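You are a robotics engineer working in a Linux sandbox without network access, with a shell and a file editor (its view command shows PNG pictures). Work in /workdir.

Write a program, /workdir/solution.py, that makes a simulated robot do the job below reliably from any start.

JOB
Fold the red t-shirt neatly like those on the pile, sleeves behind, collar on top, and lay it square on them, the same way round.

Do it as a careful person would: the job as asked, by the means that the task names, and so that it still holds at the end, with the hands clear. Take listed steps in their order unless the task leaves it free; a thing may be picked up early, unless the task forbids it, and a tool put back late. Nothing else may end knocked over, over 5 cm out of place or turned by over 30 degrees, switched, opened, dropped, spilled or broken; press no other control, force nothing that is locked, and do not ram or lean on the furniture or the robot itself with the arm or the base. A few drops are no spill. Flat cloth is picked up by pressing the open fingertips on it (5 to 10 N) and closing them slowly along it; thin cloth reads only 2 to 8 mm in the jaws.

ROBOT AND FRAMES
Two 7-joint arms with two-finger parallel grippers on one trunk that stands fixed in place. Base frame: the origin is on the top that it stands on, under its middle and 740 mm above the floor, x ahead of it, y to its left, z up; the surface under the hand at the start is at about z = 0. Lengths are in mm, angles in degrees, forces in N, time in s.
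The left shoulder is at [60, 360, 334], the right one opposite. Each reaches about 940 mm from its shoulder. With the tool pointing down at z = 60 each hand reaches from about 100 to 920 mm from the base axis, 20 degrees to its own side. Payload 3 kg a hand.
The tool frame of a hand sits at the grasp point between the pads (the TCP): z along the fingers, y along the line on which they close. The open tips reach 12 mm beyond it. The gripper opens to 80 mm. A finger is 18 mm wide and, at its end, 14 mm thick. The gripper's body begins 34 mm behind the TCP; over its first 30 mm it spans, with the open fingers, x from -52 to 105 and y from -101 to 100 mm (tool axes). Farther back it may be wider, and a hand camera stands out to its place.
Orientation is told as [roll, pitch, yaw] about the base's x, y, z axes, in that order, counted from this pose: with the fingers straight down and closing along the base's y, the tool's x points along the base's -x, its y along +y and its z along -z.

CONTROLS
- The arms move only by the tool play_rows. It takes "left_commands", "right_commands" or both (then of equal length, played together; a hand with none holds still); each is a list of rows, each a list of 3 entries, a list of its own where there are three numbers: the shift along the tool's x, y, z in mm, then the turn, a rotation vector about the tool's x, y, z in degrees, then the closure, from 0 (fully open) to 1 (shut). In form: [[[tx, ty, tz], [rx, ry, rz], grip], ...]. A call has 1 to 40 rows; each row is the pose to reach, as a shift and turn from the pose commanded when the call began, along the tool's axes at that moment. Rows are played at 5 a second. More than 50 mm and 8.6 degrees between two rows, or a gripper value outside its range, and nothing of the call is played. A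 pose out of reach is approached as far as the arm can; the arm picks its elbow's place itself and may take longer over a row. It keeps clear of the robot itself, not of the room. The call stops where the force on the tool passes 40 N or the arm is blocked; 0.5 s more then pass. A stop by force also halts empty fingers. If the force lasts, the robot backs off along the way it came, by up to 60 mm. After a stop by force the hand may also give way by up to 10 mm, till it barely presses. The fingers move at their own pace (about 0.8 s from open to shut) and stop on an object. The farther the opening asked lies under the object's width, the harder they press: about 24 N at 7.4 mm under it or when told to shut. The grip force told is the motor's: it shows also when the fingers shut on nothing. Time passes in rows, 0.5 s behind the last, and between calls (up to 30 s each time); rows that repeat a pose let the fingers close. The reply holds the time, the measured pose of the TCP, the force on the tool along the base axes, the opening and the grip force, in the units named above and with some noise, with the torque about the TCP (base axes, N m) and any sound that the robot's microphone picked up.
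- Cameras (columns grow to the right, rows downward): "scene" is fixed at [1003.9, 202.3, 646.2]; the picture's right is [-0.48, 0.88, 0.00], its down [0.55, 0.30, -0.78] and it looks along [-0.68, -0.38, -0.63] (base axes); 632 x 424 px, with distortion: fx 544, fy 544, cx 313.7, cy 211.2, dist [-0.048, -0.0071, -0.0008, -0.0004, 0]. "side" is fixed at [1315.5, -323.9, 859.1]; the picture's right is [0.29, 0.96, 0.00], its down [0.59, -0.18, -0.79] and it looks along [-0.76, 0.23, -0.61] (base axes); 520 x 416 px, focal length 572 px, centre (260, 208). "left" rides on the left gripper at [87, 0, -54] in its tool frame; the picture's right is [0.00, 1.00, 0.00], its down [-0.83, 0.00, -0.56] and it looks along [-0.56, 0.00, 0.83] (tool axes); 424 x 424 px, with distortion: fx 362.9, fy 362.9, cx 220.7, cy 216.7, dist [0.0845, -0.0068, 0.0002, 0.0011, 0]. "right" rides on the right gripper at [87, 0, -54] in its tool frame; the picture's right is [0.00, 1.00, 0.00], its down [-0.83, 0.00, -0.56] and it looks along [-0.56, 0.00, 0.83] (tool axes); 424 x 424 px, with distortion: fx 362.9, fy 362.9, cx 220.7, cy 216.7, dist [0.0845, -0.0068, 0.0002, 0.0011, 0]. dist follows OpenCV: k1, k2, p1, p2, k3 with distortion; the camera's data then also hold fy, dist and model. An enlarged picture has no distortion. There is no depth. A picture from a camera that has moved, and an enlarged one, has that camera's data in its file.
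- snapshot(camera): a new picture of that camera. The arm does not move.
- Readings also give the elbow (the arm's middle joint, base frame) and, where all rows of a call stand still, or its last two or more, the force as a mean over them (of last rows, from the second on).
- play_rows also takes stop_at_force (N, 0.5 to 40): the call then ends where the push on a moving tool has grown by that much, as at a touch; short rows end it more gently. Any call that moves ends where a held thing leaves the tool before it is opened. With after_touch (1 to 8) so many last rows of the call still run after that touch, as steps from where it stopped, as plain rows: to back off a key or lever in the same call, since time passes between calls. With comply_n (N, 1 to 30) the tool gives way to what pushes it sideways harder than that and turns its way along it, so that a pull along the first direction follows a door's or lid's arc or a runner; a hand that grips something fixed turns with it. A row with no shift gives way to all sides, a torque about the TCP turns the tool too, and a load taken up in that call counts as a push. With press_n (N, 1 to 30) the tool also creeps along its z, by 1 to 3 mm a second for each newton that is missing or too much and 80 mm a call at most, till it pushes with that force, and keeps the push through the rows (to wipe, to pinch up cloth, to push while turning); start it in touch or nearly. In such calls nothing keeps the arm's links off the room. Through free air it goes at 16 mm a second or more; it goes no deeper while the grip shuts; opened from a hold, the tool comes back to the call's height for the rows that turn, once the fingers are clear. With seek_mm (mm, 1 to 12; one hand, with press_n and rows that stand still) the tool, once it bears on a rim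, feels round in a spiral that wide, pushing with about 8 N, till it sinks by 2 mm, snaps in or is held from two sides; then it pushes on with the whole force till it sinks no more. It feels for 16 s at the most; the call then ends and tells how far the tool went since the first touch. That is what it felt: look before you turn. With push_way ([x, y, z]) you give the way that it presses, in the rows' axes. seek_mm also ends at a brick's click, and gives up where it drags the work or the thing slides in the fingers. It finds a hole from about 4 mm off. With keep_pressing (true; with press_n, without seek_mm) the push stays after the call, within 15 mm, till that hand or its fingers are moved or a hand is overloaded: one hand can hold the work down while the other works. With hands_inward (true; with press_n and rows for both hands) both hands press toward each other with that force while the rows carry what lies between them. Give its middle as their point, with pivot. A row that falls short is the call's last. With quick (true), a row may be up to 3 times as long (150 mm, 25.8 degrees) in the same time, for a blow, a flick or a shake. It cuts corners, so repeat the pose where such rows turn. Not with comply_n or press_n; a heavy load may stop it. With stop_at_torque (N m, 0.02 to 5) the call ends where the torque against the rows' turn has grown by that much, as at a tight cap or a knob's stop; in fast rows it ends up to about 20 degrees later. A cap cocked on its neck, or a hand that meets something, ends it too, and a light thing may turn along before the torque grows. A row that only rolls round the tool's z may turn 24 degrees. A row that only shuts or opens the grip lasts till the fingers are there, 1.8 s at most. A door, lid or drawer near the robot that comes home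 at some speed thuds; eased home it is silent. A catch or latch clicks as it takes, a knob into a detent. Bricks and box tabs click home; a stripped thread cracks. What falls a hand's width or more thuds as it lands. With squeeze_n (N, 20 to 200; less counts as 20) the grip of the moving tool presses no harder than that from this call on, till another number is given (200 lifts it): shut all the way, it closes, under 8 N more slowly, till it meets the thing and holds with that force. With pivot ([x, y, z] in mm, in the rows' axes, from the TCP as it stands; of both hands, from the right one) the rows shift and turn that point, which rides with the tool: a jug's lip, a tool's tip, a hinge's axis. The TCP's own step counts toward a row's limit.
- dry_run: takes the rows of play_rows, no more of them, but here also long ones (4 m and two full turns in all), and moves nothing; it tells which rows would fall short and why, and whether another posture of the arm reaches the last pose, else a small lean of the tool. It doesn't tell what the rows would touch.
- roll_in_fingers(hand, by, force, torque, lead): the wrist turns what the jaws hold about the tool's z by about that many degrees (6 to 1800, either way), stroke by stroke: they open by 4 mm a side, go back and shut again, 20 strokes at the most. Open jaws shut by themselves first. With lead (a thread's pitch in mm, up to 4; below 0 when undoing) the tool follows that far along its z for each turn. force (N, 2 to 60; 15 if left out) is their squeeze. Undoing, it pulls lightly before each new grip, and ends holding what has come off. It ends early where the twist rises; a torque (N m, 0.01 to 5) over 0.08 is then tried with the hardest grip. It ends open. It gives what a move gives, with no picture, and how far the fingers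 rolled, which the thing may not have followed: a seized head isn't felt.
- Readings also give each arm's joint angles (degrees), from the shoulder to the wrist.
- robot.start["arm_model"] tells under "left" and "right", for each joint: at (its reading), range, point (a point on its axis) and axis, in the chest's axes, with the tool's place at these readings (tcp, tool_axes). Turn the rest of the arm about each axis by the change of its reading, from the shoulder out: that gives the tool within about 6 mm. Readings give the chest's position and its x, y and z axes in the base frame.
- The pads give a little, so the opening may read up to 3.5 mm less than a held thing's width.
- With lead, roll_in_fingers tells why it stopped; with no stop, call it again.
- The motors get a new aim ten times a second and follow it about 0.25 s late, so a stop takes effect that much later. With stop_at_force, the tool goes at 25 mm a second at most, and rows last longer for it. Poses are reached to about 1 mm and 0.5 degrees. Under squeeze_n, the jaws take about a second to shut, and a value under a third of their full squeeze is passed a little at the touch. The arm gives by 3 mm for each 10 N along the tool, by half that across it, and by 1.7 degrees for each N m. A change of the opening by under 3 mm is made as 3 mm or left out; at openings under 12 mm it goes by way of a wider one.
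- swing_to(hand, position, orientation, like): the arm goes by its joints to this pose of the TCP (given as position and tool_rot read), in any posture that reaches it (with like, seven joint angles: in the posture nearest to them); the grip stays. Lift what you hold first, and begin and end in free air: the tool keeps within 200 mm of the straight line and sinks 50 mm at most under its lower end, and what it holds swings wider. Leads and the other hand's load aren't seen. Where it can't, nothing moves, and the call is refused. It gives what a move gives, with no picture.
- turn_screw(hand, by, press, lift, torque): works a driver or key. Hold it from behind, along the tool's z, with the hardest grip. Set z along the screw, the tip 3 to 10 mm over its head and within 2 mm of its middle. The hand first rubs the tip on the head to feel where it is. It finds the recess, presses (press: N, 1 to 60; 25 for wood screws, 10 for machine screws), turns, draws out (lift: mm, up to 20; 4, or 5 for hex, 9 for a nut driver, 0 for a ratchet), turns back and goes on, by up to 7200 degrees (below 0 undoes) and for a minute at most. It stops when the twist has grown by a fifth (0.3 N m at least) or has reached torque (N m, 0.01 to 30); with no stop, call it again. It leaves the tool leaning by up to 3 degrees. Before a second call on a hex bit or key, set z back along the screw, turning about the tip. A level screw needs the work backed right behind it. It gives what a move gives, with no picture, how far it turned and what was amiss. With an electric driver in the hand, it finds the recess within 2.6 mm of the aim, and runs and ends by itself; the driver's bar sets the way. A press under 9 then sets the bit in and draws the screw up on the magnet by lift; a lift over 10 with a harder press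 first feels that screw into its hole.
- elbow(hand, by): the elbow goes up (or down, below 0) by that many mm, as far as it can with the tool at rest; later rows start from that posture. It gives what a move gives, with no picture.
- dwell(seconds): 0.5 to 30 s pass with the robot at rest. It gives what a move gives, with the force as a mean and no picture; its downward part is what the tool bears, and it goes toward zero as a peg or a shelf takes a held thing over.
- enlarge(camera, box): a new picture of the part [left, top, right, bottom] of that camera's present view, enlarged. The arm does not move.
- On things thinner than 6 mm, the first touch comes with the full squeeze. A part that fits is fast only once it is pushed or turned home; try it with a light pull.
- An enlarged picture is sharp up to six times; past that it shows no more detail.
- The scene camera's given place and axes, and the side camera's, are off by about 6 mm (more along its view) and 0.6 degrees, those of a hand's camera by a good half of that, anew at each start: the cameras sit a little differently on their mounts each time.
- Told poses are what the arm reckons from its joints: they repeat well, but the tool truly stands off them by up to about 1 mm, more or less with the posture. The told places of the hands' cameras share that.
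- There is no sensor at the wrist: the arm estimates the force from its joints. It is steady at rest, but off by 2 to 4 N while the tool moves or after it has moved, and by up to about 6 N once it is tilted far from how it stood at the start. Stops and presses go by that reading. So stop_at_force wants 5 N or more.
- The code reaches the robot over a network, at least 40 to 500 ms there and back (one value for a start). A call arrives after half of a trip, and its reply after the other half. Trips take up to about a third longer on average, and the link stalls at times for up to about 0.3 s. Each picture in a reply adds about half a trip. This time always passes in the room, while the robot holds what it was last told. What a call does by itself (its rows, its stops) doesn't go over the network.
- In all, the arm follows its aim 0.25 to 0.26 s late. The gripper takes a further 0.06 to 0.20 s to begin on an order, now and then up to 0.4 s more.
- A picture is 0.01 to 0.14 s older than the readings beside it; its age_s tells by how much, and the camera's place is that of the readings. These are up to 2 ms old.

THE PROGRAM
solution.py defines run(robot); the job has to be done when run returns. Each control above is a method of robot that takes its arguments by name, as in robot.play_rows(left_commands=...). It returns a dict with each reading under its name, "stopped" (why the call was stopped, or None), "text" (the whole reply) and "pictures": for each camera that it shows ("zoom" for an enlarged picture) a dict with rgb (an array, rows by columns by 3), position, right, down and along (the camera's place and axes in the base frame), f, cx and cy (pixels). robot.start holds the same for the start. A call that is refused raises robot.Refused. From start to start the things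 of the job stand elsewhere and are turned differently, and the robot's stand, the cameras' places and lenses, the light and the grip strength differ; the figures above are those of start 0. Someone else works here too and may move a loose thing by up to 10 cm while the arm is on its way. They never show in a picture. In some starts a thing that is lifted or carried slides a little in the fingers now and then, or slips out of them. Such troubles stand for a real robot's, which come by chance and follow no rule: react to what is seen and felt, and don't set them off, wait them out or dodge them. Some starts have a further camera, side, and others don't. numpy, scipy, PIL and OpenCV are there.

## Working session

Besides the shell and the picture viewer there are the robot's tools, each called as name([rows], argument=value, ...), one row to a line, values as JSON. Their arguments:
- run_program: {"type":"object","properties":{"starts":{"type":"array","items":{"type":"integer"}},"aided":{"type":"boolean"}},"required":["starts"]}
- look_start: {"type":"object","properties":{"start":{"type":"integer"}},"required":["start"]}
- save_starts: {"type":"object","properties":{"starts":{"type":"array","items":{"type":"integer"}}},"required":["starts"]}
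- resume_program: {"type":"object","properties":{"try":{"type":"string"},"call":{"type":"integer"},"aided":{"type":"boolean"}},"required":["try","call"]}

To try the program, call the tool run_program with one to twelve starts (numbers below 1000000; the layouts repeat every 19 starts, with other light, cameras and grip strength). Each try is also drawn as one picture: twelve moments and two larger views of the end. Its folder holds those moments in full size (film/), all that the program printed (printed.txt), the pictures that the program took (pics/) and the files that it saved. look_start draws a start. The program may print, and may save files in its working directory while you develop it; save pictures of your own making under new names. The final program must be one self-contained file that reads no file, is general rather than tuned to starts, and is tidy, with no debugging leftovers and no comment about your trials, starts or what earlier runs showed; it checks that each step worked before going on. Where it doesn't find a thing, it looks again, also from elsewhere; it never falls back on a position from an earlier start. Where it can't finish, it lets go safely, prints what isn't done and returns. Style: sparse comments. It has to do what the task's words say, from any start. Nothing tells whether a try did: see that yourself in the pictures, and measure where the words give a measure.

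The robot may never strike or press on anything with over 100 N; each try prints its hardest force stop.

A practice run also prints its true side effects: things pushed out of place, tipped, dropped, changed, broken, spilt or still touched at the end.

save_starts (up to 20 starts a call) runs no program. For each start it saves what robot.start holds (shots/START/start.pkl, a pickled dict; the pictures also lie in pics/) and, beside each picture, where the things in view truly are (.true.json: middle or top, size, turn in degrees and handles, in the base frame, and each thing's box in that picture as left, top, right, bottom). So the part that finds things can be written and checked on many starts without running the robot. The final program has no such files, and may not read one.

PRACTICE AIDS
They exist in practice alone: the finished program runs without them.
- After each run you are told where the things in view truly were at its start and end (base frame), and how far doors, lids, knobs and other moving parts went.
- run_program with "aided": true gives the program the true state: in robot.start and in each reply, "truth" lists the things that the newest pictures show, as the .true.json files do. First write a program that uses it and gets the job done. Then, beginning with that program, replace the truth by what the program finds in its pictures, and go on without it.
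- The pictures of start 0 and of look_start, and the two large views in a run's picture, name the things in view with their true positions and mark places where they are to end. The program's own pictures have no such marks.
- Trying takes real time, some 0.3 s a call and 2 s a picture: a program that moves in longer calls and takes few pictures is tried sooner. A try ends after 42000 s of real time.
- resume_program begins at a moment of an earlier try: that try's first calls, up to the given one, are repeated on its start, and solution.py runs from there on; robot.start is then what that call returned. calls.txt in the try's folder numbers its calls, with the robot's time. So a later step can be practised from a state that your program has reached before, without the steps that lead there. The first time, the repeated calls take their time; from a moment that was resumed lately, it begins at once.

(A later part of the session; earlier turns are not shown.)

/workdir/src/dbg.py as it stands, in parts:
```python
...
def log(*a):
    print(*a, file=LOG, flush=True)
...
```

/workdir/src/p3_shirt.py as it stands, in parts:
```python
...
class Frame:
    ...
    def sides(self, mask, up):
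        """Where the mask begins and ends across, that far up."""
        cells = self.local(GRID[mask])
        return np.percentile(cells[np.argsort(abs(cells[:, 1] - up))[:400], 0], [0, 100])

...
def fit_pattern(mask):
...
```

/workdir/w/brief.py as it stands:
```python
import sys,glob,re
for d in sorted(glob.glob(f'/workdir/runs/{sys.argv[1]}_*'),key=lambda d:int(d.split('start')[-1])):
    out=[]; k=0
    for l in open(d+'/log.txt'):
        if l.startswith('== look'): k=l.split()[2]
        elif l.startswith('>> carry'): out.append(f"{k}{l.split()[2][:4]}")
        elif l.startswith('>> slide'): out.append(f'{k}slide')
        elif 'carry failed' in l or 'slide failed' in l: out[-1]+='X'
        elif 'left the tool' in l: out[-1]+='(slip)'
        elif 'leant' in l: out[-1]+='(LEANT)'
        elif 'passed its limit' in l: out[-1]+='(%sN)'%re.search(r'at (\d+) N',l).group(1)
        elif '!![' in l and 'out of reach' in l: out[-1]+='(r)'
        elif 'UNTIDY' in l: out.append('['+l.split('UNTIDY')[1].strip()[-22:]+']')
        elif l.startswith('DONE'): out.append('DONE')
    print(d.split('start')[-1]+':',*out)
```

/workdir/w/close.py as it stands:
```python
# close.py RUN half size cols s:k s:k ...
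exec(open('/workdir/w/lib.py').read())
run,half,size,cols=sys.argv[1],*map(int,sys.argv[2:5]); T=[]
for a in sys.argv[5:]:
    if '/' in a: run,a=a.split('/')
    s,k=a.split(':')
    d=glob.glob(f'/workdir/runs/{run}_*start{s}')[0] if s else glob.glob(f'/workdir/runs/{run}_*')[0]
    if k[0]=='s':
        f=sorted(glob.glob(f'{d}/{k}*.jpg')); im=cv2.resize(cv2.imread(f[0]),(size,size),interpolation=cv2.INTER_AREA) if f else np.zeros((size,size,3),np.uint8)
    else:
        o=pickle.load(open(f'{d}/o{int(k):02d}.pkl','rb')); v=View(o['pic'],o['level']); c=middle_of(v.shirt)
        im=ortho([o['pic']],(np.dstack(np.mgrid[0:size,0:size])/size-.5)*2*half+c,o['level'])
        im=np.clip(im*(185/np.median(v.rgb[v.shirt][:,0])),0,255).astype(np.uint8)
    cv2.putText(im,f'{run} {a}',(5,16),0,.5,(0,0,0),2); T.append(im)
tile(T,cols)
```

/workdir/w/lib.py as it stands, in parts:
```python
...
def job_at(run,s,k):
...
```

run_program(starts=[114,115,116,117,118,121,122,123,124,127,129,132])

```text
start 114: the program ran to its end; ended at 777 s after 316 calls; force stops 2, the hardest at 54 N; side effects: none; picture: runs/027_start114/film.png
truly, at the start (base frame, mm): small red t-shirt middle [596.0, -58.0, 22.0], its own corners (two of the hem, then the upper outer ends) [[541.0, -66.0, 3.0], [601.0, -54.0, 2.0], [610.0, -127.0, 1.0], [586.0, 64.0, 2.0]], the middle of its top edge [650.0, -38.0, 2.0], 22% lying open; yellow lead middle [395.0, -388.0, 11.0]; folded blue t-shirt middle [618.0, -447.0, 31.0], turned 1.0 degrees; cable board middle [365.0, -430.0, 4.0], turned -90.0 degrees; red lead middle [395.0, -472.0, 11.0]; folded green t-shirt middle [615.0, -449.0, 10.0], turned -1.0 degrees; yellow plug middle [274.0, -367.0, 15.0], turned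 -90.0 degrees; yellow plug middle [274.0, -409.0, 15.0], turned -90.0 degrees; red plug middle [274.0, -451.0, 15.0], turned -90.0 degrees; green lead middle [395.0, 328.0, 11.0]; red plug middle [274.0, -493.0, 15.0], turned -90.0 degrees; blue lead middle [395.0, 412.0, 11.0]; lead board middle [365.0, 370.0, 4.0], turned -90.0 degrees
truly, at the end (base frame, mm): small red t-shirt middle [628.0, -452.0, 55.0], its own corners (two of the hem, then the upper outer ends) [[590.0, -367.0, 46.0], [682.0, -358.0, 51.0], [716.0, -467.0, 61.0], [618.0, -426.0, 47.0]], the middle of its top edge [644.0, -339.0, 44.0], 27% lying open; red lead middle [395.0, -472.0, 11.0]; blue lead middle [395.0, 412.0, 11.0]; cable board middle [365.0, -430.0, 4.0], turned -90.0 degrees; yellow lead middle [395.0, -388.0, 11.0]; red plug middle [274.0, -493.0, 15.0], turned -90.0 degrees; lead board middle [365.0, 370.0, 4.0], turned -90.0 degrees; red plug middle [274.0, -451.0, 15.0], turned -90.0 degrees; blue plug middle [272.0, 433.0, 15.0], turned -90.0 degrees; folded blue t-shirt middle [618.0, -447.0, 31.0], turned 1.0 degrees; yellow plug middle [274.0, -409.0, 15.0], turned -90.0 degrees; green lead middle [395.0, 328.0, 11.0]; blue plug middle [272.0, 391.0, 15.0], turned -90.0 degrees; folded green t-shirt middle [615.0, -449.0, 10.0], turned -1.0 degrees; yellow plug middle [274.0, -367.0, 15.0], turned -90.0 degrees; green plug middle [274.0, 349.0, 15.0], turned -90.0 degrees

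start 115: the program ran to its end; ended at 390 s after 158 calls; force stops 0; side effects: none; picture: runs/027_start115/film.png
truly, at the start (base frame, mm): small red t-shirt middle [573.0, 31.0, 22.0], its own corners (two of the hem, then the upper outer ends) [[526.0, 1.0, 3.0], [576.0, 37.0, 2.0], [614.0, -26.0, 1.0], [514.0, 139.0, 2.0]], the middle of its top edge [614.0, 72.0, 2.0], 22% lying open; folded blue t-shirt middle [618.0, -347.0, 31.0], turned 1.0 degrees; green lead middle [395.0, 428.0, 11.0]; folded green t-shirt middle [615.0, -349.0, 10.0], turned -1.0 degrees; blue lead middle [395.0, 512.0, 11.0]; lead board middle [365.0, 470.0, 4.0], turned -90.0 degrees; yellow lead middle [395.0, -288.0, 11.0]; green plug middle [274.0, 407.0, 15.0], turned -90.0 degrees; green plug middle [274.0, 449.0, 15.0], turned -90.0 degrees; blue plug middle [272.0, 491.0, 15.0], turned -90.0 degrees; red lead middle [395.0, -372.0, 11.0]; cable board middle [365.0, -330.0, 4.0], turned -90.0 degrees; blue plug middle [272.0, 533.0, 15.0], turned -90.0 degrees
truly, at the end (base frame, mm): small red t-shirt middle [613.0, -348.0, 55.0], its own corners (two of the hem, then the upper outer ends) [[570.0, -307.0, 56.0], [634.0, -268.0, 51.0], [689.0, -327.0, 60.0], [654.0, -314.0, 64.0]], the middle of its top edge [590.0, -238.0, 43.0], 27% lying open; blue lead middle [395.0, 512.0, 11.0]; green lead middle [395.0, 428.0, 11.0]; lead board middle [365.0, 470.0, 4.0], turned -90.0 degrees; red lead middle [395.0, -372.0, 11.0]; blue plug middle [272.0, 491.0, 15.0], turned -90.0 degrees; blue plug middle [272.0, 533.0, 15.0], turned -90.0 degrees; green plug middle [274.0, 449.0, 15.0], turned -90.0 degrees; green plug middle [274.0, 407.0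, 15.0], turned -90.0 degrees; red plug middle [274.0, -393.0, 15.0], turned -90.0 degrees; cable board middle [365.0, -330.0, 4.0], turned -90.0 degrees; red plug middle [274.0, -351.0, 15.0], turned -90.0 degrees; yellow lead middle [395.0, -288.0, 11.0]; folded blue t-shirt middle [618.0, -347.0, 31.0], turned 1.0 degrees; folded green t-shirt middle [615.0, -349.0, 10.0], turned -1.0 degrees; yellow plug middle [274.0, -309.0, 15.0], turned -90.0 degrees

start 116: the program ran to its end; ended at 738 s after 261 calls; force stops 3, the hardest at 54 N; side effects: none; picture: runs/027_start116/film.png
truly, at the start (base frame, mm): small red t-shirt middle [326.0, 18.0, 22.0], its own corners (two of the hem, then the upper outer ends) [[320.0, -37.0, 3.0], [323.0, 25.0, 2.0], [396.0, 15.0, 1.0], [204.0, 39.0, 2.0]], the middle of its top edge [319.0, 76.0, 2.0], 22% lying open; folded blue t-shirt middle [647.0, -268.0, 31.0], turned 46.0 degrees; yellow lead middle [448.0, -384.0, 11.0]; folded green t-shirt middle [646.0, -271.0, 10.0], turned 44.0 degrees; red lead middle [507.0, -443.0, 11.0]; cable board middle [456.0, -435.0, 4.0], turned -45.0 degrees; yellow plug middle [348.0, -454.0, 15.0], turned -45.0 degrees; yellow plug middle [377.0, -484.0, 15.0], turned -45.0 degrees; red plug middle [407.0, -514.0, 15.0], turned -45.0 degrees
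truly, at the end (base frame, mm): small red t-shirt middle [658.0, -264.0, 54.0], its own corners (two of the hem, then the upper outer ends) [[567.0, -235.0, 60.0], [644.0, -149.0, 52.0], [721.0, -237.0, 51.0], [601.0, -291.0, 50.0]], the middle of its top edge [595.0, -174.0, 48.0], 27% lying open; red plug middle [407.0, -514.0, 15.0], turned -45.0 degrees; red plug middle [437.0, -543.0, 15.0], turned -45.0 degrees; yellow plug middle [377.0, -484.0, 15.0], turned -45.0 degrees; yellow plug middle [348.0, -454.0, 15.0], turned -45.0 degrees; cable board middle [456.0, -435.0, 4.0], turned -45.0 degrees; red lead middle [507.0, -443.0, 11.0]; yellow lead middle [448.0, -384.0, 11.0]; folded blue t-shirt middle [647.0, -268.0, 31.0], turned 46.0 degrees; folded green t-shirt middle [646.0, -271.0, 10.0], turned 44.0 degrees

start 117: the program ran to its end; ended at 404 s after 165 calls; force stops 2, the hardest at 58 N; side effects: none; picture: runs/027_start117/film.png
truly, at the start (base frame, mm): small red t-shirt middle [569.0, -19.0, 22.0], its own corners (two of the hem, then the upper outer ends) [[519.0, -44.0, 3.0], [573.0, -13.0, 2.0], [604.0, -80.0, 1.0], [521.0, 94.0, 2.0]], the middle of its top edge [614.0, 17.0, 2.0], 22% lying open; folded blue t-shirt middle [568.0, -447.0, 31.0], turned 1.0 degrees; folded green t-shirt middle [565.0, -449.0, 10.0], turned -1.0 degrees; yellow lead middle [345.0, -388.0, 11.0]; red lead middle [345.0, -472.0, 11.0]; green lead middle [345.0, 328.0, 11.0]; cable board middle [315.0, -430.0, 4.0], turned -90.0 degrees
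truly, at the end (base frame, mm): small red t-shirt middle [568.0, -452.0, 54.0], its own corners (two of the hem, then the upper outer ends) [[553.0, -364.0, 58.0], [595.0, -378.0, 53.0], [640.0, -465.0, 50.0], [493.0, -424.0, 58.0]], the middle of its top edge [572.0, -343.0, 43.0], 29% lying open; red lead middle [345.0, -472.0, 11.0]; folded blue t-shirt middle [568.0, -447.0, 31.0], turned 1.0 degrees; blue lead middle [345.0, 412.0, 11.0]; yellow lead middle [345.0, -388.0, 11.0]; folded green t-shirt middle [565.0, -449.0, 10.0], turned -1.0 degrees; cable board middle [315.0, -430.0, 4.0], turned -90.0 degrees; lead board middle [315.0, 370.0, 4.0], turned -90.0 degrees; green lead middle [345.0, 328.0, 11.0]; red plug middle [224.0, -493.0, 15.0], turned -90.0 degrees; red plug middle [224.0, -451.0, 15.0], turned -90.0 degrees; blue plug middle [222.0, 433.0, 15.0], turned -90.0 degrees; yellow plug middle [224.0, -409.0, 15.0], turned -90.0 degrees; blue plug middle [222.0, 391.0, 15.0], turned -90.0 degrees; yellow plug middle [224.0, -367.0, 15.0], turned -90.0 degrees; green plug middle [224.0, 349.0, 15.0], turned -90.0 degrees

start 118: the program ran to its end; ended at 734 s after 299 calls; force stops 0; side effects: none; picture: runs/027_start118/film.png
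truly, at the start (base frame, mm): small red t-shirt middle [557.0, -6.0, 22.0], its own corners (two of the hem, then the upper outer ends) [[502.0, -11.0, 3.0], [563.0, -2.0, 2.0], [567.0, -76.0, 1.0], [555.0, 117.0, 2.0]], the middle of its top edge [612.0, 11.0, 2.0], 22% lying open; green lead middle [395.0, 378.0, 11.0]; folded blue t-shirt middle [618.0, -397.0, 31.0], turned 1.0 degrees; folded green t-shirt middle [615.0, -399.0, 10.0], turned -1.0 degrees; lead board middle [365.0, 420.0, 4.0], turned -90.0 degrees; blue lead middle [395.0, 462.0, 11.0]; green plug middle [274.0, 357.0, 15.0], turned -90.0 degrees; green plug middle [274.0, 399.0, 15.0], turned -90.0 degrees; yellow lead middle [395.0, -338.0, 11.0]; blue plug middle [272.0, 441.0, 15.0], turned -90.0 degrees; blue plug middle [272.0, 483.0, 15.0], turned -90.0 degrees; red lead middle [395.0, -422.0, 11.0]; cable board middle [365.0, -380.0, 4.0], turned -90.0 degrees
truly, at the end (base frame, mm): small red t-shirt middle [315.0, -12.0, 13.0], its own corners (two of the hem, then the upper outer ends) [[231.0, -43.0, 6.0], [250.0, 27.0, 5.0], [264.0, -20.0, 5.0], [329.0, -138.0, 8.0]], the middle of its top edge [195.0, -5.0, 2.0], 31% lying open; blue lead middle [395.0, 462.0, 11.0]; red lead middle [395.0, -422.0, 11.0]; lead board middle [365.0, 420.0, 4.0], turned -90.0 degrees; green lead middle [395.0, 378.0, 11.0]; cable board middle [365.0, -380.0, 4.0], turned -90.0 degrees; blue plug middle [272.0, 483.0, 15.0], turned -90.0 degrees; red plug middle [274.0, -443.0, 15.0], turned -90.0 degrees; blue plug middle [272.0, 441.0, 15.0], turned -90.0 degrees; yellow lead middle [395.0, -338.0, 11.0]; red plug middle [274.0, -401.0, 15.0], turned -90.0 degrees; green plug middle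 [274.0, 399.0, 15.0], turned -90.0 degrees; folded blue t-shirt middle [618.0, -397.0, 31.0], turned 1.0 degrees; yellow plug middle [274.0, -359.0, 15.0], turned -90.0 degrees; green plug middle [274.0, 357.0, 15.0], turned -90.0 degrees; folded green t-shirt middle [615.0, -399.0, 10.0], turned -1.0 degrees
Not done: the red shirt does not lie neatly folded on the pile (budget).

start 121: the program ran to its end; ended at 740 s after 270 calls; force stops 1, the hardest at 47 N; side effects: none; picture: runs/027_start121/film.png
truly, at the start (base frame, mm): small red t-shirt middle [585.0, -89.0, 22.0], its own corners (two of the hem, then the upper outer ends) [[531.0, -102.0, 3.0], [590.0, -84.0, 2.0], [605.0, -156.0, 1.0], [564.0, 32.0, 2.0]], the middle of its top edge [636.0, -64.0, 2.0], 22% lying open; folded blue t-shirt middle [621.0, -550.0, 31.0], turned 3.0 degrees; green lead middle [395.0, 228.0, 11.0]; folded green t-shirt middle [617.0, -551.0, 10.0], turned 0.0 degrees; yellow lead middle [395.0, -488.0, 11.0]; lead board middle [365.0, 270.0, 4.0], turned -90.0 degrees; blue lead middle [395.0, 312.0, 11.0]; red lead middle [395.0, -572.0, 11.0]; cable board middle [365.0, -530.0, 4.0], turned -90.0 degrees; green plug middle [274.0, 207.0, 15.0], turned -90.0 degrees
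truly, at the end (base frame, mm): small red t-shirt middle [495.0, -238.0, 17.0], its own corners (two of the hem, then the upper outer ends) [[435.0, -59.0, 35.0], [511.0, -45.0, 2.0], [562.0, -156.0, 25.0], [431.0, -325.0, 25.0]], the middle of its top edge [508.0, -322.0, 48.0], 34% lying open; yellow lead middle [395.0, -488.0, 11.0]; red lead middle [395.0, -572.0, 11.0]; cable board middle [365.0, -530.0, 4.0], turned -90.0 degrees; yellow plug middle [274.0, -509.0, 15.0], turned -90.0 degrees; yellow plug middle [274.0, -467.0, 15.0], turned -90.0 degrees; red plug middle [274.0, -551.0, 15.0], turned -90.0 degrees; folded blue t-shirt middle [621.0, -550.0, 31.0], turned 3.0 degrees; red plug middle [274.0, -593.0, 15.0], turned -90.0 degrees; blue lead middle [395.0, 312.0, 11.0]; folded green t-shirt middle [617.0, -551.0, 10.0], turned 0.0 degrees; blue plug middle [272.0, 333.0, 15.0], turned -90.0 degrees; lead board middle [365.0, 270.0, 4.0], turned -90.0 degrees; blue plug middle [272.0, 291.0, 15.0], turned -90.0 degrees; green lead middle [395.0, 228.0, 11.0]; green plug middle [274.0, 249.0, 15.0], turned -90.0 degrees
Not done: the red shirt does not lie neatly folded on the pile (budget).

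start 122: the program ran to its end; ended at 344 s after 134 calls; force stops 0; side effects: none; picture: runs/027_start122/film.png
truly, at the start (base frame, mm): small red t-shirt middle [547.0, -96.0, 22.0], its own corners (two of the hem, then the upper outer ends) [[494.0, -114.0, 3.0], [551.0, -90.0, 2.0], [573.0, -160.0, 1.0], [514.0, 23.0, 2.0]], the middle of its top edge [596.0, -65.0, 2.0], 22% lying open; yellow lead middle [395.0, -488.0, 11.0]; yellow plug middle [274.0, -467.0, 15.0], turned -90.0 degrees; cable board middle [365.0, -530.0, 4.0], turned -90.0 degrees; yellow plug middle [274.0, -509.0, 15.0], turned -90.0 degrees; red lead middle [395.0, -572.0, 11.0]; red plug middle [274.0, -551.0, 15.0], turned -90.0 degrees; folded blue t-shirt middle [619.0, -557.0, 31.0], turned 1.0 degrees; folded green t-shirt middle [616.0, -558.0, 10.0], turned -1.0 degrees; green lead middle [395.0, 228.0, 11.0]; red plug middle [274.0, -593.0, 15.0], turned -90.0 degrees; blue lead middle [395.0, 312.0, 11.0]; lead board middle [365.0, 270.0, 4.0], turned -90.0 degrees
truly, at the end (base frame, mm): small red t-shirt middle [616.0, -567.0, 55.0], its own corners (two of the hem, then the upper outer ends) [[580.0, -494.0, 57.0], [660.0, -482.0, 54.0], [628.0, -558.0, 52.0], [534.0, -574.0, 53.0]], the middle of its top edge [627.0, -457.0, 43.0], 27% lying open; yellow lead middle [395.0, -488.0, 11.0]; red lead middle [395.0, -572.0, 11.0]; cable board middle [365.0, -530.0, 4.0], turned -90.0 degrees; yellow plug middle [274.0, -509.0, 15.0], turned -90.0 degrees; yellow plug middle [274.0, -467.0, 15.0], turned -90.0 degrees; red plug middle [274.0, -551.0, 15.0], turned -90.0 degrees; folded blue t-shirt middle [619.0, -557.0, 31.0], turned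 1.0 degrees; red plug middle [274.0, -593.0, 15.0], turned -90.0 degrees; blue lead middle [395.0, 312.0, 11.0]; folded green t-shirt middle [616.0, -558.0, 10.0], turned -1.0 degrees; blue plug middle [272.0, 333.0, 15.0], turned -90.0 degrees; lead board middle [365.0, 270.0, 4.0], turned -90.0 degrees; blue plug middle [272.0, 291.0, 15.0], turned -90.0 degrees; green lead middle [395.0, 228.0, 11.0]; green plug middle [274.0, 249.0, 15.0], turned -90.0 degrees

start 123: the program ran to its end; ended at 870 s after 319 calls; force stops 3, the hardest at 64 N; side effects: none; picture: runs/027_start123/film.png
truly, at the start (base frame, mm): small red t-shirt middle [582.0, -169.0, 22.0], its own corners (two of the hem, then the upper outer ends) [[533.0, -195.0, 3.0], [586.0, -163.0, 2.0], [618.0, -230.0, 1.0], [533.0, -56.0, 2.0]], the middle of its top edge [626.0, -132.0, 2.0], 22% lying open; green lead middle [395.0, 228.0, 11.0]; yellow lead middle [395.0, -488.0, 11.0]; lead board middle [365.0, 270.0, 4.0], turned -90.0 degrees; blue lead middle [395.0, 312.0, 11.0]; yellow plug middle [274.0, -467.0, 15.0], turned -90.0 degrees; green plug middle [274.0, 207.0, 15.0], turned -90.0 degrees; cable board middle [365.0, -530.0, 4.0], turned -90.0 degrees; green plug middle [274.0, 249.0, 15.0], turned -90.0 degrees; yellow plug middle [274.0, -509.0, 15.0], turned -90.0 degrees; red lead middle [395.0, -572.0, 11.0]; blue plug middle [272.0, 291.0, 15.0], turned -90.0 degrees; folded blue t-shirt middle [621.0, -555.0, 31.0], turned 0.0 degrees; red plug middle [274.0, -551.0, 15.0], turned -90.0 degrees; folded green t-shirt middle [618.0, -557.0, 10.0], turned -3.0 degrees
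truly, at the end (base frame, mm): small red t-shirt middle [629.0, -561.0, 55.0], its own corners (two of the hem, then the upper outer ends) [[605.0, -467.0, 46.0], [668.0, -468.0, 49.0], [660.0, -553.0, 50.0], [614.0, -552.0, 47.0]], the middle of its top edge [634.0, -449.0, 43.0], 26% lying open; yellow lead middle [395.0, -488.0, 11.0]; red lead middle [395.0, -572.0, 11.0]; cable board middle [365.0, -530.0, 4.0], turned -90.0 degrees; yellow plug middle [274.0, -509.0, 15.0], turned -90.0 degrees; yellow plug middle [274.0, -467.0, 15.0], turned -90.0 degrees; red plug middle [274.0, -551.0, 15.0], turned -90.0 degrees; folded blue t-shirt middle [621.0, -556.0, 31.0], turned 0.0 degrees; red plug middle [274.0, -593.0, 15.0], turned -90.0 degrees; blue lead middle [395.0, 312.0, 11.0]; folded green t-shirt middle [618.0, -557.0, 10.0], turned -3.0 degrees; blue plug middle [272.0, 333.0, 15.0], turned -90.0 degrees; lead board middle [365.0, 270.0, 4.0], turned -90.0 degrees; blue plug middle [272.0, 291.0, 15.0], turned -90.0 degrees; green lead middle [395.0, 228.0, 11.0]; green plug middle [274.0, 249.0, 15.0], turned -90.0 degrees

start 124: the program ran to its end; ended at 804 s after 304 calls; force stops 1, the hardest at 49 N; side effects: none; picture: runs/027_start124/film.png
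truly, at the start (base frame, mm): small red t-shirt middle [337.0, 8.0, 22.0], its own corners (two of the hem, then the upper outer ends) [[335.0, -47.0, 3.0], [333.0, 15.0, 2.0], [407.0, 11.0, 1.0], [214.0, 20.0, 2.0]], the middle of its top edge [325.0, 65.0, 2.0], 22% lying open; folded blue t-shirt middle [659.0, -278.0, 31.0], turned 47.0 degrees; folded green t-shirt middle [658.0, -282.0, 10.0], turned 44.0 degrees; yellow lead middle [448.0, -384.0, 11.0]; cable board middle [456.0, -435.0, 4.0], turned -45.0 degrees
truly, at the end (base frame, mm): small red t-shirt middle [269.0, 5.0, 13.0], its own corners (two of the hem, then the upper outer ends) [[193.0, 48.0, 6.0], [256.0, 119.0, 10.0], [351.0, 44.0, 8.0], [255.0, 62.0, 7.0]], the middle of its top edge [199.0, 92.0, 2.0], 30% lying open; red plug middle [407.0, -514.0, 15.0], turned -45.0 degrees; red plug middle [437.0, -543.0, 15.0], turned -45.0 degrees; yellow plug middle [377.0, -484.0, 15.0], turned -45.0 degrees; yellow plug middle [348.0, -454.0, 15.0], turned -45.0 degrees; cable board middle [456.0, -435.0, 4.0], turned -45.0 degrees; red lead middle [507.0, -443.0, 11.0]; yellow lead middle [448.0, -384.0, 11.0]; folded blue t-shirt middle [659.0, -278.0, 31.0], turned 47.0 degrees; folded green t-shirt middle [658.0, -282.0, 10.0], turned 44.0 degrees
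Not done: the red shirt does not lie neatly folded on the pile (budget).

start 127: the program ran to its end; ended at 735 s after 274 calls; force stops 1, the hardest at 53 N; side effects: none; picture: runs/027_start127/film.png
truly, at the start (base frame, mm): small red t-shirt middle [550.0, -97.0, 22.0], its own corners (two of the hem, then the upper outer ends) [[494.0, -99.0, 3.0], [556.0, -93.0, 2.0], [556.0, -167.0, 1.0], [553.0, 26.0, 2.0]], the middle of its top edge [605.0, -82.0, 2.0], 22% lying open; folded blue t-shirt middle [568.0, -547.0, 31.0], turned 1.0 degrees; folded green t-shirt middle [565.0, -549.0, 10.0], turned -1.0 degrees; yellow lead middle [345.0, -488.0, 11.0]; cable board middle [315.0, -530.0, 4.0], turned -90.0 degrees; red lead middle [345.0, -572.0, 11.0]; green lead middle [345.0, 228.0, 11.0]
truly, at the end (base frame, mm): small red t-shirt middle [402.0, -142.0, 4.0], its own corners (two of the hem, then the upper outer ends) [[579.0, 73.0, 2.0], [274.0, 85.0, 11.0], [185.0, -214.0, 2.0], [551.0, -234.0, 6.0]], the middle of its top edge [391.0, -344.0, 2.0], 94% lying open; yellow lead middle [345.0, -488.0, 11.0]; folded blue t-shirt middle [568.0, -547.0, 31.0], turned 1.0 degrees; red lead middle [345.0, -572.0, 11.0]; cable board middle [315.0, -530.0, 4.0], turned -90.0 degrees; folded green t-shirt middle [565.0, -549.0, 10.0], turned -1.0 degrees; yellow plug middle [224.0, -509.0, 15.0], turned -90.0 degrees; blue lead middle [345.0, 312.0, 11.0]; yellow plug middle [224.0, -467.0, 15.0], turned -90.0 degrees; red plug middle [224.0, -551.0, 15.0], turned -90.0 degrees; red plug middle [224.0, -593.0, 15.0], turned -90.0 degrees; blue plug middle [222.0, 333.0, 15.0], turned -90.0 degrees; lead board middle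 [315.0, 270.0, 4.0], turned -90.0 degrees; green lead middle [345.0, 228.0, 11.0]; blue plug middle [222.0, 291.0, 15.0], turned -90.0 degrees; green plug middle [224.0, 249.0, 15.0], turned -90.0 degrees
Not done: the red shirt does not lie neatly folded on the pile (budget).

start 129: the program ran to its end; ended at 339 s after 146 calls; force stops 0; side effects: none; picture: runs/027_start129/film.png
truly, at the start (base frame, mm): small red t-shirt middle [610.0, -70.0, 22.0], its own corners (two of the hem, then the upper outer ends) [[560.0, -95.0, 3.0], [614.0, -64.0, 2.0], [644.0, -132.0, 1.0], [564.0, 44.0, 2.0]], the middle of its top edge [655.0, -34.0, 2.0], 22% lying open; folded blue t-shirt middle [621.0, -496.0, 31.0], turned 2.0 degrees; folded green t-shirt middle [617.0, -498.0, 10.0], turned -1.0 degrees; yellow lead middle [395.0, -438.0, 11.0]; red lead middle [395.0, -522.0, 11.0]; cable board middle [365.0, -480.0, 4.0], turned -90.0 degrees; yellow plug middle [274.0, -417.0, 15.0], turned -90.0 degrees; green lead middle [395.0, 278.0, 11.0]; yellow plug middle [274.0, -459.0, 15.0], turned -90.0 degrees; red plug middle [274.0, -501.0, 15.0], turned -90.0 degrees; blue lead middle [395.0, 362.0, 11.0]; lead board middle [365.0, 320.0, 4.0], turned -90.0 degrees; red plug middle [274.0, -543.0, 15.0], turned -90.0 degrees
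truly, at the end (base frame, mm): small red t-shirt middle [616.0, -504.0, 53.0], its own corners (two of the hem, then the upper outer ends) [[566.0, -421.0, 50.0], [660.0, -417.0, 50.0], [712.0, -510.0, 59.0], [524.0, -522.0, 53.0]], the middle of its top edge [605.0, -388.0, 43.0], 29% lying open; red lead middle [395.0, -522.0, 11.0]; yellow lead middle [395.0, -438.0, 11.0]; cable board middle [365.0, -480.0, 4.0], turned -90.0 degrees; blue lead middle [395.0, 362.0, 11.0]; red plug middle [274.0, -501.0, 15.0], turned -90.0 degrees; yellow plug middle [274.0, -459.0, 15.0], turned -90.0 degrees; red plug middle [274.0, -543.0, 15.0], turned -90.0 degrees; folded blue t-shirt middle [621.0, -496.0, 31.0], turned 2.0 degrees; yellow plug middle [274.0, -417.0, 15.0], turned -90.0 degrees; folded green t-shirt middle [617.0, -498.0, 10.0], turned -1.0 degrees; blue plug middle [272.0, 383.0, 15.0], turned -90.0 degrees; lead board middle [365.0, 320.0, 4.0], turned -90.0 degrees; blue plug middle [272.0, 341.0, 15.0], turned -90.0 degrees; green lead middle [395.0, 278.0, 11.0]; green plug middle [274.0, 299.0, 15.0], turned -90.0 degrees

start 132: the program ran to its end; ended at 746 s after 251 calls; force stops 3, the hardest at 55 N; side effects: none; picture: runs/027_start132/film.png
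truly, at the start (base frame, mm): small red t-shirt middle [356.0, -17.0, 22.0], its own corners (two of the hem, then the upper outer ends) [[357.0, -73.0, 3.0], [352.0, -11.0, 2.0], [426.0, -12.0, 1.0], [233.0, -11.0, 2.0]], the middle of its top edge [342.0, 39.0, 2.0], 22% lying open; folded blue t-shirt middle [647.0, -268.0, 31.0], turned 46.0 degrees; folded green t-shirt middle [646.0, -271.0, 10.0], turned 44.0 degrees; yellow lead middle [448.0, -384.0, 11.0]; red lead middle [507.0, -443.0, 11.0]; cable board middle [456.0, -435.0, 4.0], turned -45.0 degrees; yellow plug middle [377.0, -484.0, 15.0], turned -45.0 degrees; red plug middle [407.0, -514.0, 15.0], turned -45.0 degrees; yellow plug middle [348.0, -454.0, 15.0], turned -45.0 degrees
truly, at the end (base frame, mm): small red t-shirt middle [335.0, -97.0, 12.0], its own corners (two of the hem, then the upper outer ends) [[138.0, 6.0, 2.0], [230.0, 89.0, 2.0], [475.0, -134.0, 1.0], [404.0, -241.0, 34.0]], the middle of its top edge [476.0, -133.0, 16.0], 65% lying open; red plug middle [407.0, -514.0, 15.0], turned -45.0 degrees; red plug middle [437.0, -544.0, 15.0], turned -44.0 degrees; yellow plug middle [377.0, -485.0, 15.0], turned -45.0 degrees; yellow plug middle [347.0, -456.0, 15.0], turned -45.0 degrees; cable board middle [456.0, -435.0, 4.0], turned -45.0 degrees; red lead middle [507.0, -443.0, 11.0]; yellow lead middle [447.0, -384.0, 11.0]; folded blue t-shirt middle [647.0, -268.0, 31.0], turned 46.0 degrees; folded green t-shirt middle [646.0, -271.0, 10.0], turned 44.0 degrees
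Not done: the red shirt does not lie neatly folded on the pile (budget).
```

```bash
cd /workdir; python w/brief.py 027 | cut -c1-460; grep -a -B3 UNTIDY runs/027*/log.txt | grep -a "measured\|strip\|UNTIDY\|side" | cut -c6-200
```

```text
114: 5hang 6shou 7corn 8swap 9hem(r) 11hem 13shou 15hem 17hem(52N) 19fold 20fold 21halv 23slide [lded shirt is not neat] 25hang 26hang 27ends 28hem 30hem(54N) 32fold 33fold 34halv 36slide 38stac DONE
115: 5hang 6hang 7shou 8shou 9corn 10hem 12fold 13fold 14halv 16slide 18stac DONE
116: 5hang 6hang 7hang 8ends 9swap 10hem 12hem 14corn 15shou(54N) 16shou(r) 17hem(54N) 19hem 21shou 22hem 24fold(51N) 25fold 26halv 28slide 30stac 32slide DONE
117: 5hang 6hang 7ends(58N) 8corn 9hem 11hem(51N) 13fold 15fold 16halv(r) 18slide 20stac DONE
118: 5hang 6hang 7ends 8corn 9shou 10swap 11hem 13fold 14fold 15halv 17slide 19stac 21slide [lded shirt is not neat] 23hang 24hang 25ends 26shou 28hem 30hem 32fold 33fold 34halv [lded shirt is not neat]
121: 5hang 6hang 7ends 8shou 9hem 11hem(47N) 13fold 14fold 15halv [lded shirt is not neat] 17hang 18hang 19ends 20shou 21swap 22hem 24fold 25fold 26halv 28slide 30stac [lded shirt is not neat] 33hang
122: 5hang 6hang 7ends 8swap 9hem 11fold 12fold 13halv 15slide 17stac DONE
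123: 5hang 6hang 7ends 8shou 9hem 11hem(52N) 13fold 14fold 15halv 17slide 19stac [lded shirt is not neat] 22hang 23hang 24hang 25ends 26shou 27swap 28hem 30hem(60N)(64N) 32fold 33fold 34halv 36slide 38stac DONE
124: 5hang 6hang 7ends 8shou 9hem 11fold 12fold 13halv [lded shirt is not neat] 15hangX 16hang 17hang 18hang 19ends 20corn 21hem(r)(r)(r)(r)(r) 23hem 25shou 26hem 28fold 30fold(49N) 31halv [lded shirt is not neat]
127: 5hang 6hang 7ends 8shou 9hem 11fold 12fold 13halv [lded shirt is not neat] 15hang 16hang 17ends 19corn 20hem 22fold 23fold(53N) 24halv 26slide [lded shirt is not neat] 28hang 29hang 30ends 32shou
129: 5hang 6shou 7corn 9hem 11fold 13fold 14halv 16slide 18stac DONE
132: 5hang 6hang 7shou 8corn 9hem 10hem 12fold(55N) 13fold 14halv 16slide [lded shirt is not neat] 18hang 19hang 20ends(52N) 21corn(r)(r) 22swap(r)(r) 23hem 25hem 27corn(LEANT) 28hem(52N)
027_start114/log.txt-   measured [607, -174] 92 [196, 225] 0.863 bulge 13 True 2272.0 [[-84, 96], [-90, 96], [-84, 96], [-84, 90]]
027_start114/log.txt: !! UNTIDY the folded shirt is not neat
027_start118/log.txt-   measured [627, -395] 88 [200, 220] 0.882 bulge 15 True 2444.0 [[-95, 81], [-98, 87], [-98, 95], [-96, 83]]
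027_start118/log.txt: !! UNTIDY the folded shirt is not neat
027_start118/log.txt-   measured [302, -14] 172 [237, 235] 0.813 bulge 21 False 2828.0 [[-88, 112], [-112, 114], [-96, 110], [-84, 108]]
027_start118/log.txt: !! UNTIDY the folded shirt is not neat
027_start121/log.txt-   measured [331, -27] 168 [207, 230] 0.857 bulge 18 True 2856.0 [[-84, 103], [-86, 98], [-91, 100], [-80, 103]]
027_start121/log.txt: !! UNTIDY the folded shirt is not neat
027_start121/log.txt-   measured [628, -550] 88 [183, 229] 0.912 bulge 3 True 2868.0 [[-83, 87], [-89, 89], [-90, 88], [-84, 80]]
027_start121/log.txt: !! UNTIDY the folded shirt is not neat
027_start123/log.txt-   measured [617, -550] 94 [205, 219] 0.848 bulge 10 True 1168.0 [[-88, 92], [-89, 96], [-96, 97], [-102, 101]]
027_start123/log.txt: !! UNTIDY the folded shirt is not neat
027_start124/log.txt-   measured [244, 19] 136 [197, 222] 0.865 bulge 12 True 2796.0 [[-94, 92], [-97, 99], [-95, 86], [-84, 83]]
027_start124/log.txt: !! UNTIDY the folded shirt is not neat
027_start124/log.txt-   measured [264, 15] 132 [213, 226] 0.852 bulge 14 True 2524.0 [[-106, 84], [-104, 102], [-102, 89], [-101, 86]]
027_start124/log.txt: !! UNTIDY the folded shirt is not neat
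027_start127/log.txt-   measured [293, -30] 164 [214, 231] 0.893 bulge 4 True 2860.0 [[-94, 104], [-106, 104], [-106, 107], [-101, 97]]
027_start127/log.txt: !! UNTIDY the folded shirt is not neat
027_start127/log.txt-   measured [557, -283] 92 [199, 223] 0.903 bulge 2 False 2516.0 [[-97, 95], [-99, 98], [-97, 98], [-83, 94]]
027_start127/log.txt: !! UNTIDY the folded shirt is not neat
027_start132/log.txt-   measured [457, -88] 136 [206, 215] 0.883 bulge 4 False 2780.0 [[-94, 97], [-96, 100], [-102, 101], [-95, 100]]
027_start132/log.txt: !! UNTIDY the folded shirt is not neat
```

```bash
cd /workdir; cat > w/rej.sh <<'E'
# rej.sh RUN -> s:k of rejected packets
for d in /workdir/runs/$1_start*; do s=${d##*start}; awk -v s=$s '/^== look/{k=$3} /UNTIDY/{printf "%s:%s ", s, k}' $d/log.txt; done
E
cat > w/fin.sh <<'E'
for d in /workdir/runs/$1_start*; do s=${d##*start}; awk -v s=$s '/^== look/{k=$3} /^DONE/{printf "%s:%s ", s, k}' $d/log.txt; done
E
bash w/rej.sh 027; python w/close.py 027 165 470 4 $(bash w/rej.sh 027)
```

```text
114:24 118:22 118:35 121:16 121:32 123:21 124:14 124:32 127:14 127:27 132:17 
```

View /workdir/w/a.jpg

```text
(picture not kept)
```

```bash
cd /workdir; python w/close.py 027 270 320 6 114:19 118:13 118:32 121:13 124:11 124:28  114:20 118:14 118:33 121:14 124:12 124:30 114:21 118:15 118:34 121:15 124:13 124:31 114:22 118:16 118:35 121:16 124:14 124:32
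```

```text
(no output)
```

View /workdir/w/a.jpg

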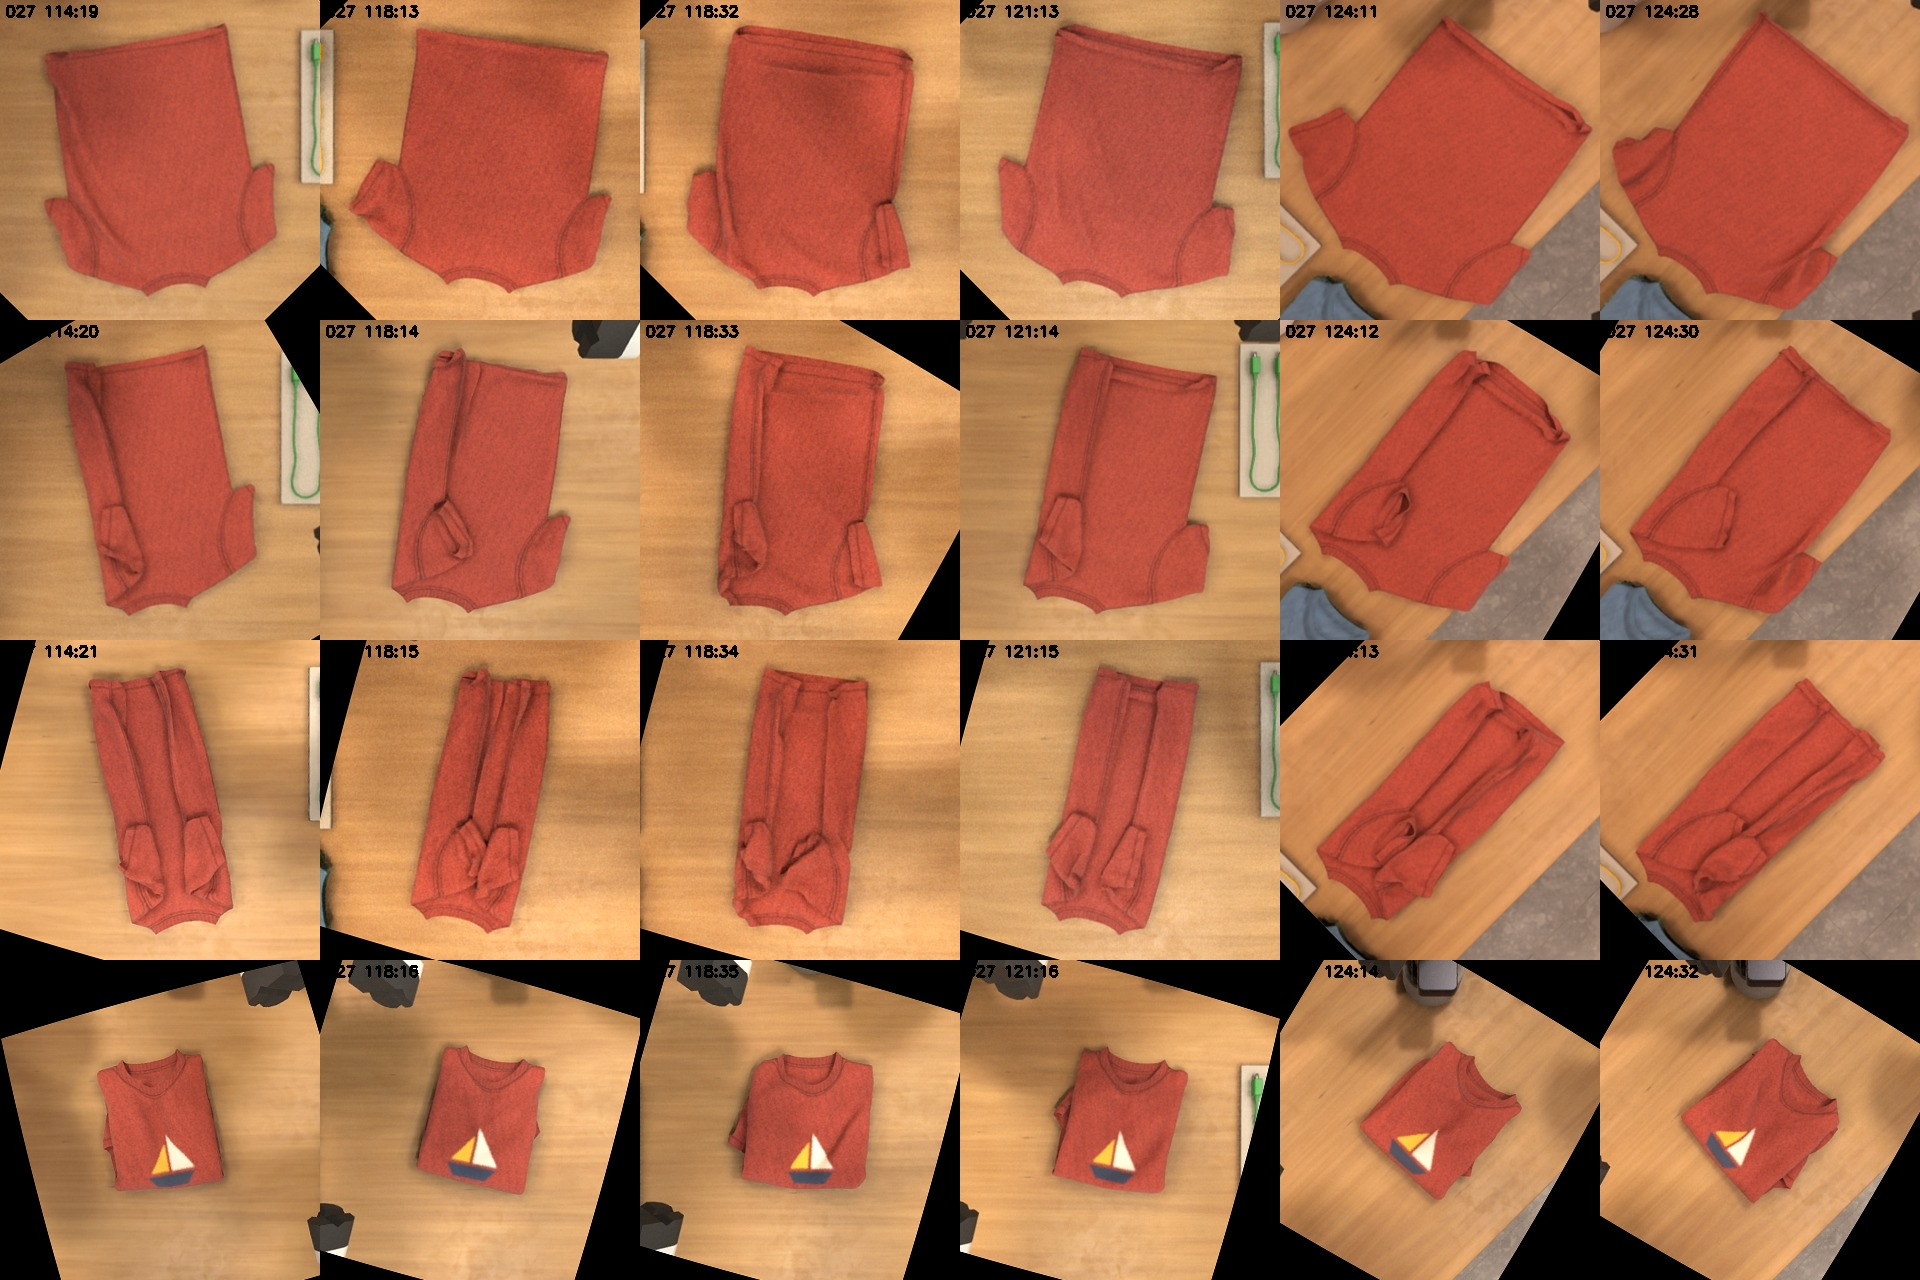

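```bash
cd /workdir; cat > w/t53.py <<'E'
exec(open('/workdir/w/lib.py').read())
import ast
R=[]
for run in sys.argv[1:]:
  for d in sorted(glob.glob(f'/workdir/runs/{run}_*')):
    s=d.split('start')[-1]; cur=None; flip=0; prev=''
    for l in open(d+'/log.txt'):
        if l.startswith('== look'): k=int(l.split()[2])
        if l.startswith('   lay'): flip='flip' in l
        if 'carry failed' in l: cur=None
        if l.startswith('>> carry'):
            j,v,o=job_at(run,s,k); name=l.split()[2]
            if cur or name=='hem':
                f=fit_pattern(v.shirt)[0]; reach=abs(f.sides(v.shirt,337)).round().astype(int).tolist()
            if cur: R.append((cur[0],f'{run}/{s}:{k}',cur[1],'=>',reach,round(f.score,2),name[:4]))
            cur=(('FLIP' if flip else 'keep')+' after '+prev,reach if f.score>.33 else '-') if name=='hem' else (('shoulders'),'-') if name=='shoulders' else None
            prev=name[:4]+('F' if flip and name in('swap','hem') else '')
for r in sorted(R,key=lambda r:r[:2]):
    if r[0]!='shoulders' or r[4]>.38: print(*r)
E
python w/t53.py 025 026 027
```

```text
FLIP after corn 025/66:14 [227, 228] => [217, 219] 0.45 fold
FLIP after corn 025/78:13 [151, 188] => [194, 223] 0.62 fold
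FLIP after corn 026/113:15 [244, 169] => [203, 246] 0.53 fold
FLIP after corn 027/115:12 [206, 224] => [238, 244] 0.47 fold
FLIP after corn 027/117:11 [227, 229] => [235, 222] 0.65 hem
FLIP after corn 027/124:23 - => [172, 159] 0.32 hem
FLIP after corn 027/132:10 [129, 209] => [193, 172] 0.45 hem
FLIP after ends 025/62:11 [120, 236] => [250, 202] 0.71 fold
FLIP after shou 026/95:17 [171, 187] => [194, 168] 0.42 hem
FLIP after shou 026/96:18 [157, 183] => [193, 140] 0.4 hem
FLIP after shou 027/114:17 [205, 188] => [233, 157] 0.49 hem
FLIP after shou 027/116:19 - => [138, 121] 0.43 hem
FLIP after shou 027/118:30 [174, 227] => [196, 204] 0.37 hem
FLIP after shou 027/121:11 [151, 184] => [243, 173] 0.64 hem
FLIP after shou 027/123:11 [205, 189] => [223, 183] 0.49 hem
FLIP after shou 027/124:11 [238, 174] => [202, 245] 0.55 fold
keep after corn 025/58:12 [187, 172] => [183, 198] 0.41 fold
keep after corn 027/127:22 - => [179, 178] 0.51 fold
keep after corn 027/129:11 [207, 235] => [193, 213] 0.48 fold
keep after ends 026/109:10 [235, 245] => [249, 193] 0.54 swap
keep after ends 027/114:30 [240, 72] => [188, 200] 0.39 hem
keep after fold 026/113:19 [196, 216] => [212, 177] 0.57 shou
keep after hem 026/106:13 [187, 114] => [185, 179] 0.46 fold
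keep after hem 026/95:14 [243, 162] => [206, 157] 0.33 shou
keep after hem 026/97:13 [190, 181] => [189, 175] 0.37 shou
keep after hem 027/114:13 [241, 227] => [191, 175] 0.44 shou
keep after hem 027/114:32 [188, 200] => [186, 194] 0.44 fold
keep after hem 027/116:14 - => [104, 99] 0.27 corn
keep after hem 027/123:32 [198, 210] => [237, 195] 0.56 fold
keep after hem 027/132:27 - => [83, 91] 0.29 corn
keep after hemF 026/95:19 [194, 168] => [195, 180] 0.5 shou
keep after hemF 026/96:20 [193, 140] => [192, 214] 0.46 fold
keep after hemF 027/114:19 [233, 157] => [179, 182] 0.39 fold
keep after hemF 027/116:21 [138, 121] => [198, 184] 0.35 shou
keep after hemF 027/117:13 [235, 222] => [190, 198] 0.63 fold
keep after hemF 027/118:32 [196, 204] => [188, 184] 0.55 fold
keep after hemF 027/121:13 [243, 173] => [208, 185] 0.64 fold
keep after hemF 027/123:13 [223, 183] => [191, 203] 0.66 fold
keep after hemF 027/124:25 - => [141, 180] 0.4 shou
keep after hemF 027/132:12 [193, 172] => [172, 224] 0.48 fold
keep after shou 025/57:19 [178, 159] => [197, 188] 0.59 fold
keep after shou 025/58:21 [179, 199] => [231, 193] 0.5 fold
keep after shou 025/64:11 [205, 208] => [205, 187] 0.5 shou
keep after shou 025/64:15 [214, 226] => [189, 180] 0.5 fold
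keep after shou 025/65:15 [216, 188] => [187, 192] 0.53 fold
keep after shou 025/67:12 [185, 130] => [219, 240] 0.58 fold
keep after shou 025/74:14 [228, 206] => [190, 204] 0.56 fold
keep after shou 025/89:12 [201, 196] => [198, 196] 0.61 fold
keep after shou 026/99:11 [178, 161] => [202, 188] 0.52 fold
keep after shou 027/116:24 [183, 200] => [220, 201] 0.51 fold
keep after shou 027/124:28 [177, 190] => [189, 220] 0.49 fold
keep after shou 027/127:11 - => [179, 181] 0.62 fold
keep after swap 026/101:12 - => [204, 185] 0.46 fold
keep after swap 026/105:12 - => [215, 207] 0.51 fold
keep after swap 026/107:15 - => [200, 191] 0.49 fold
keep after swap 026/97:11 - => [190, 181] 0.34 hem
keep after swap 026/98:12 - => [188, 219] 0.46 fold
keep after swap 027/116:12 - => [96, 104] 0.26 hem
keep after swap 027/118:13 - => [186, 235] 0.5 fold
keep after swap 027/121:24 - => [192, 199] 0.49 fold
keep after swap 027/122:11 - => [200, 195] 0.47 fold
keep after swap 027/132:25 - => [86, 77] 0.26 hem
keep after swapF 026/109:13 - => [243, 246] 0.61 fold
keep after swapF 026/95:12 - => [243, 162] 0.35 hem
keep after swapF 026/96:15 - => [169, 155] 0.26 shou
keep after swapF 027/114:11 - => [241, 227] 0.48 hem
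keep after swapF 027/123:30 - => [198, 210] 0.35 hemTraceback (most recent call last):
  File "/workdir/w/t53.py", line 19, in <module>
    if r[0]!='shoulders' or r[4]>.38: print(*r)
                            ^^^^^^^^
TypeError: '>' not supported between instances of 'list' and 'float'
```

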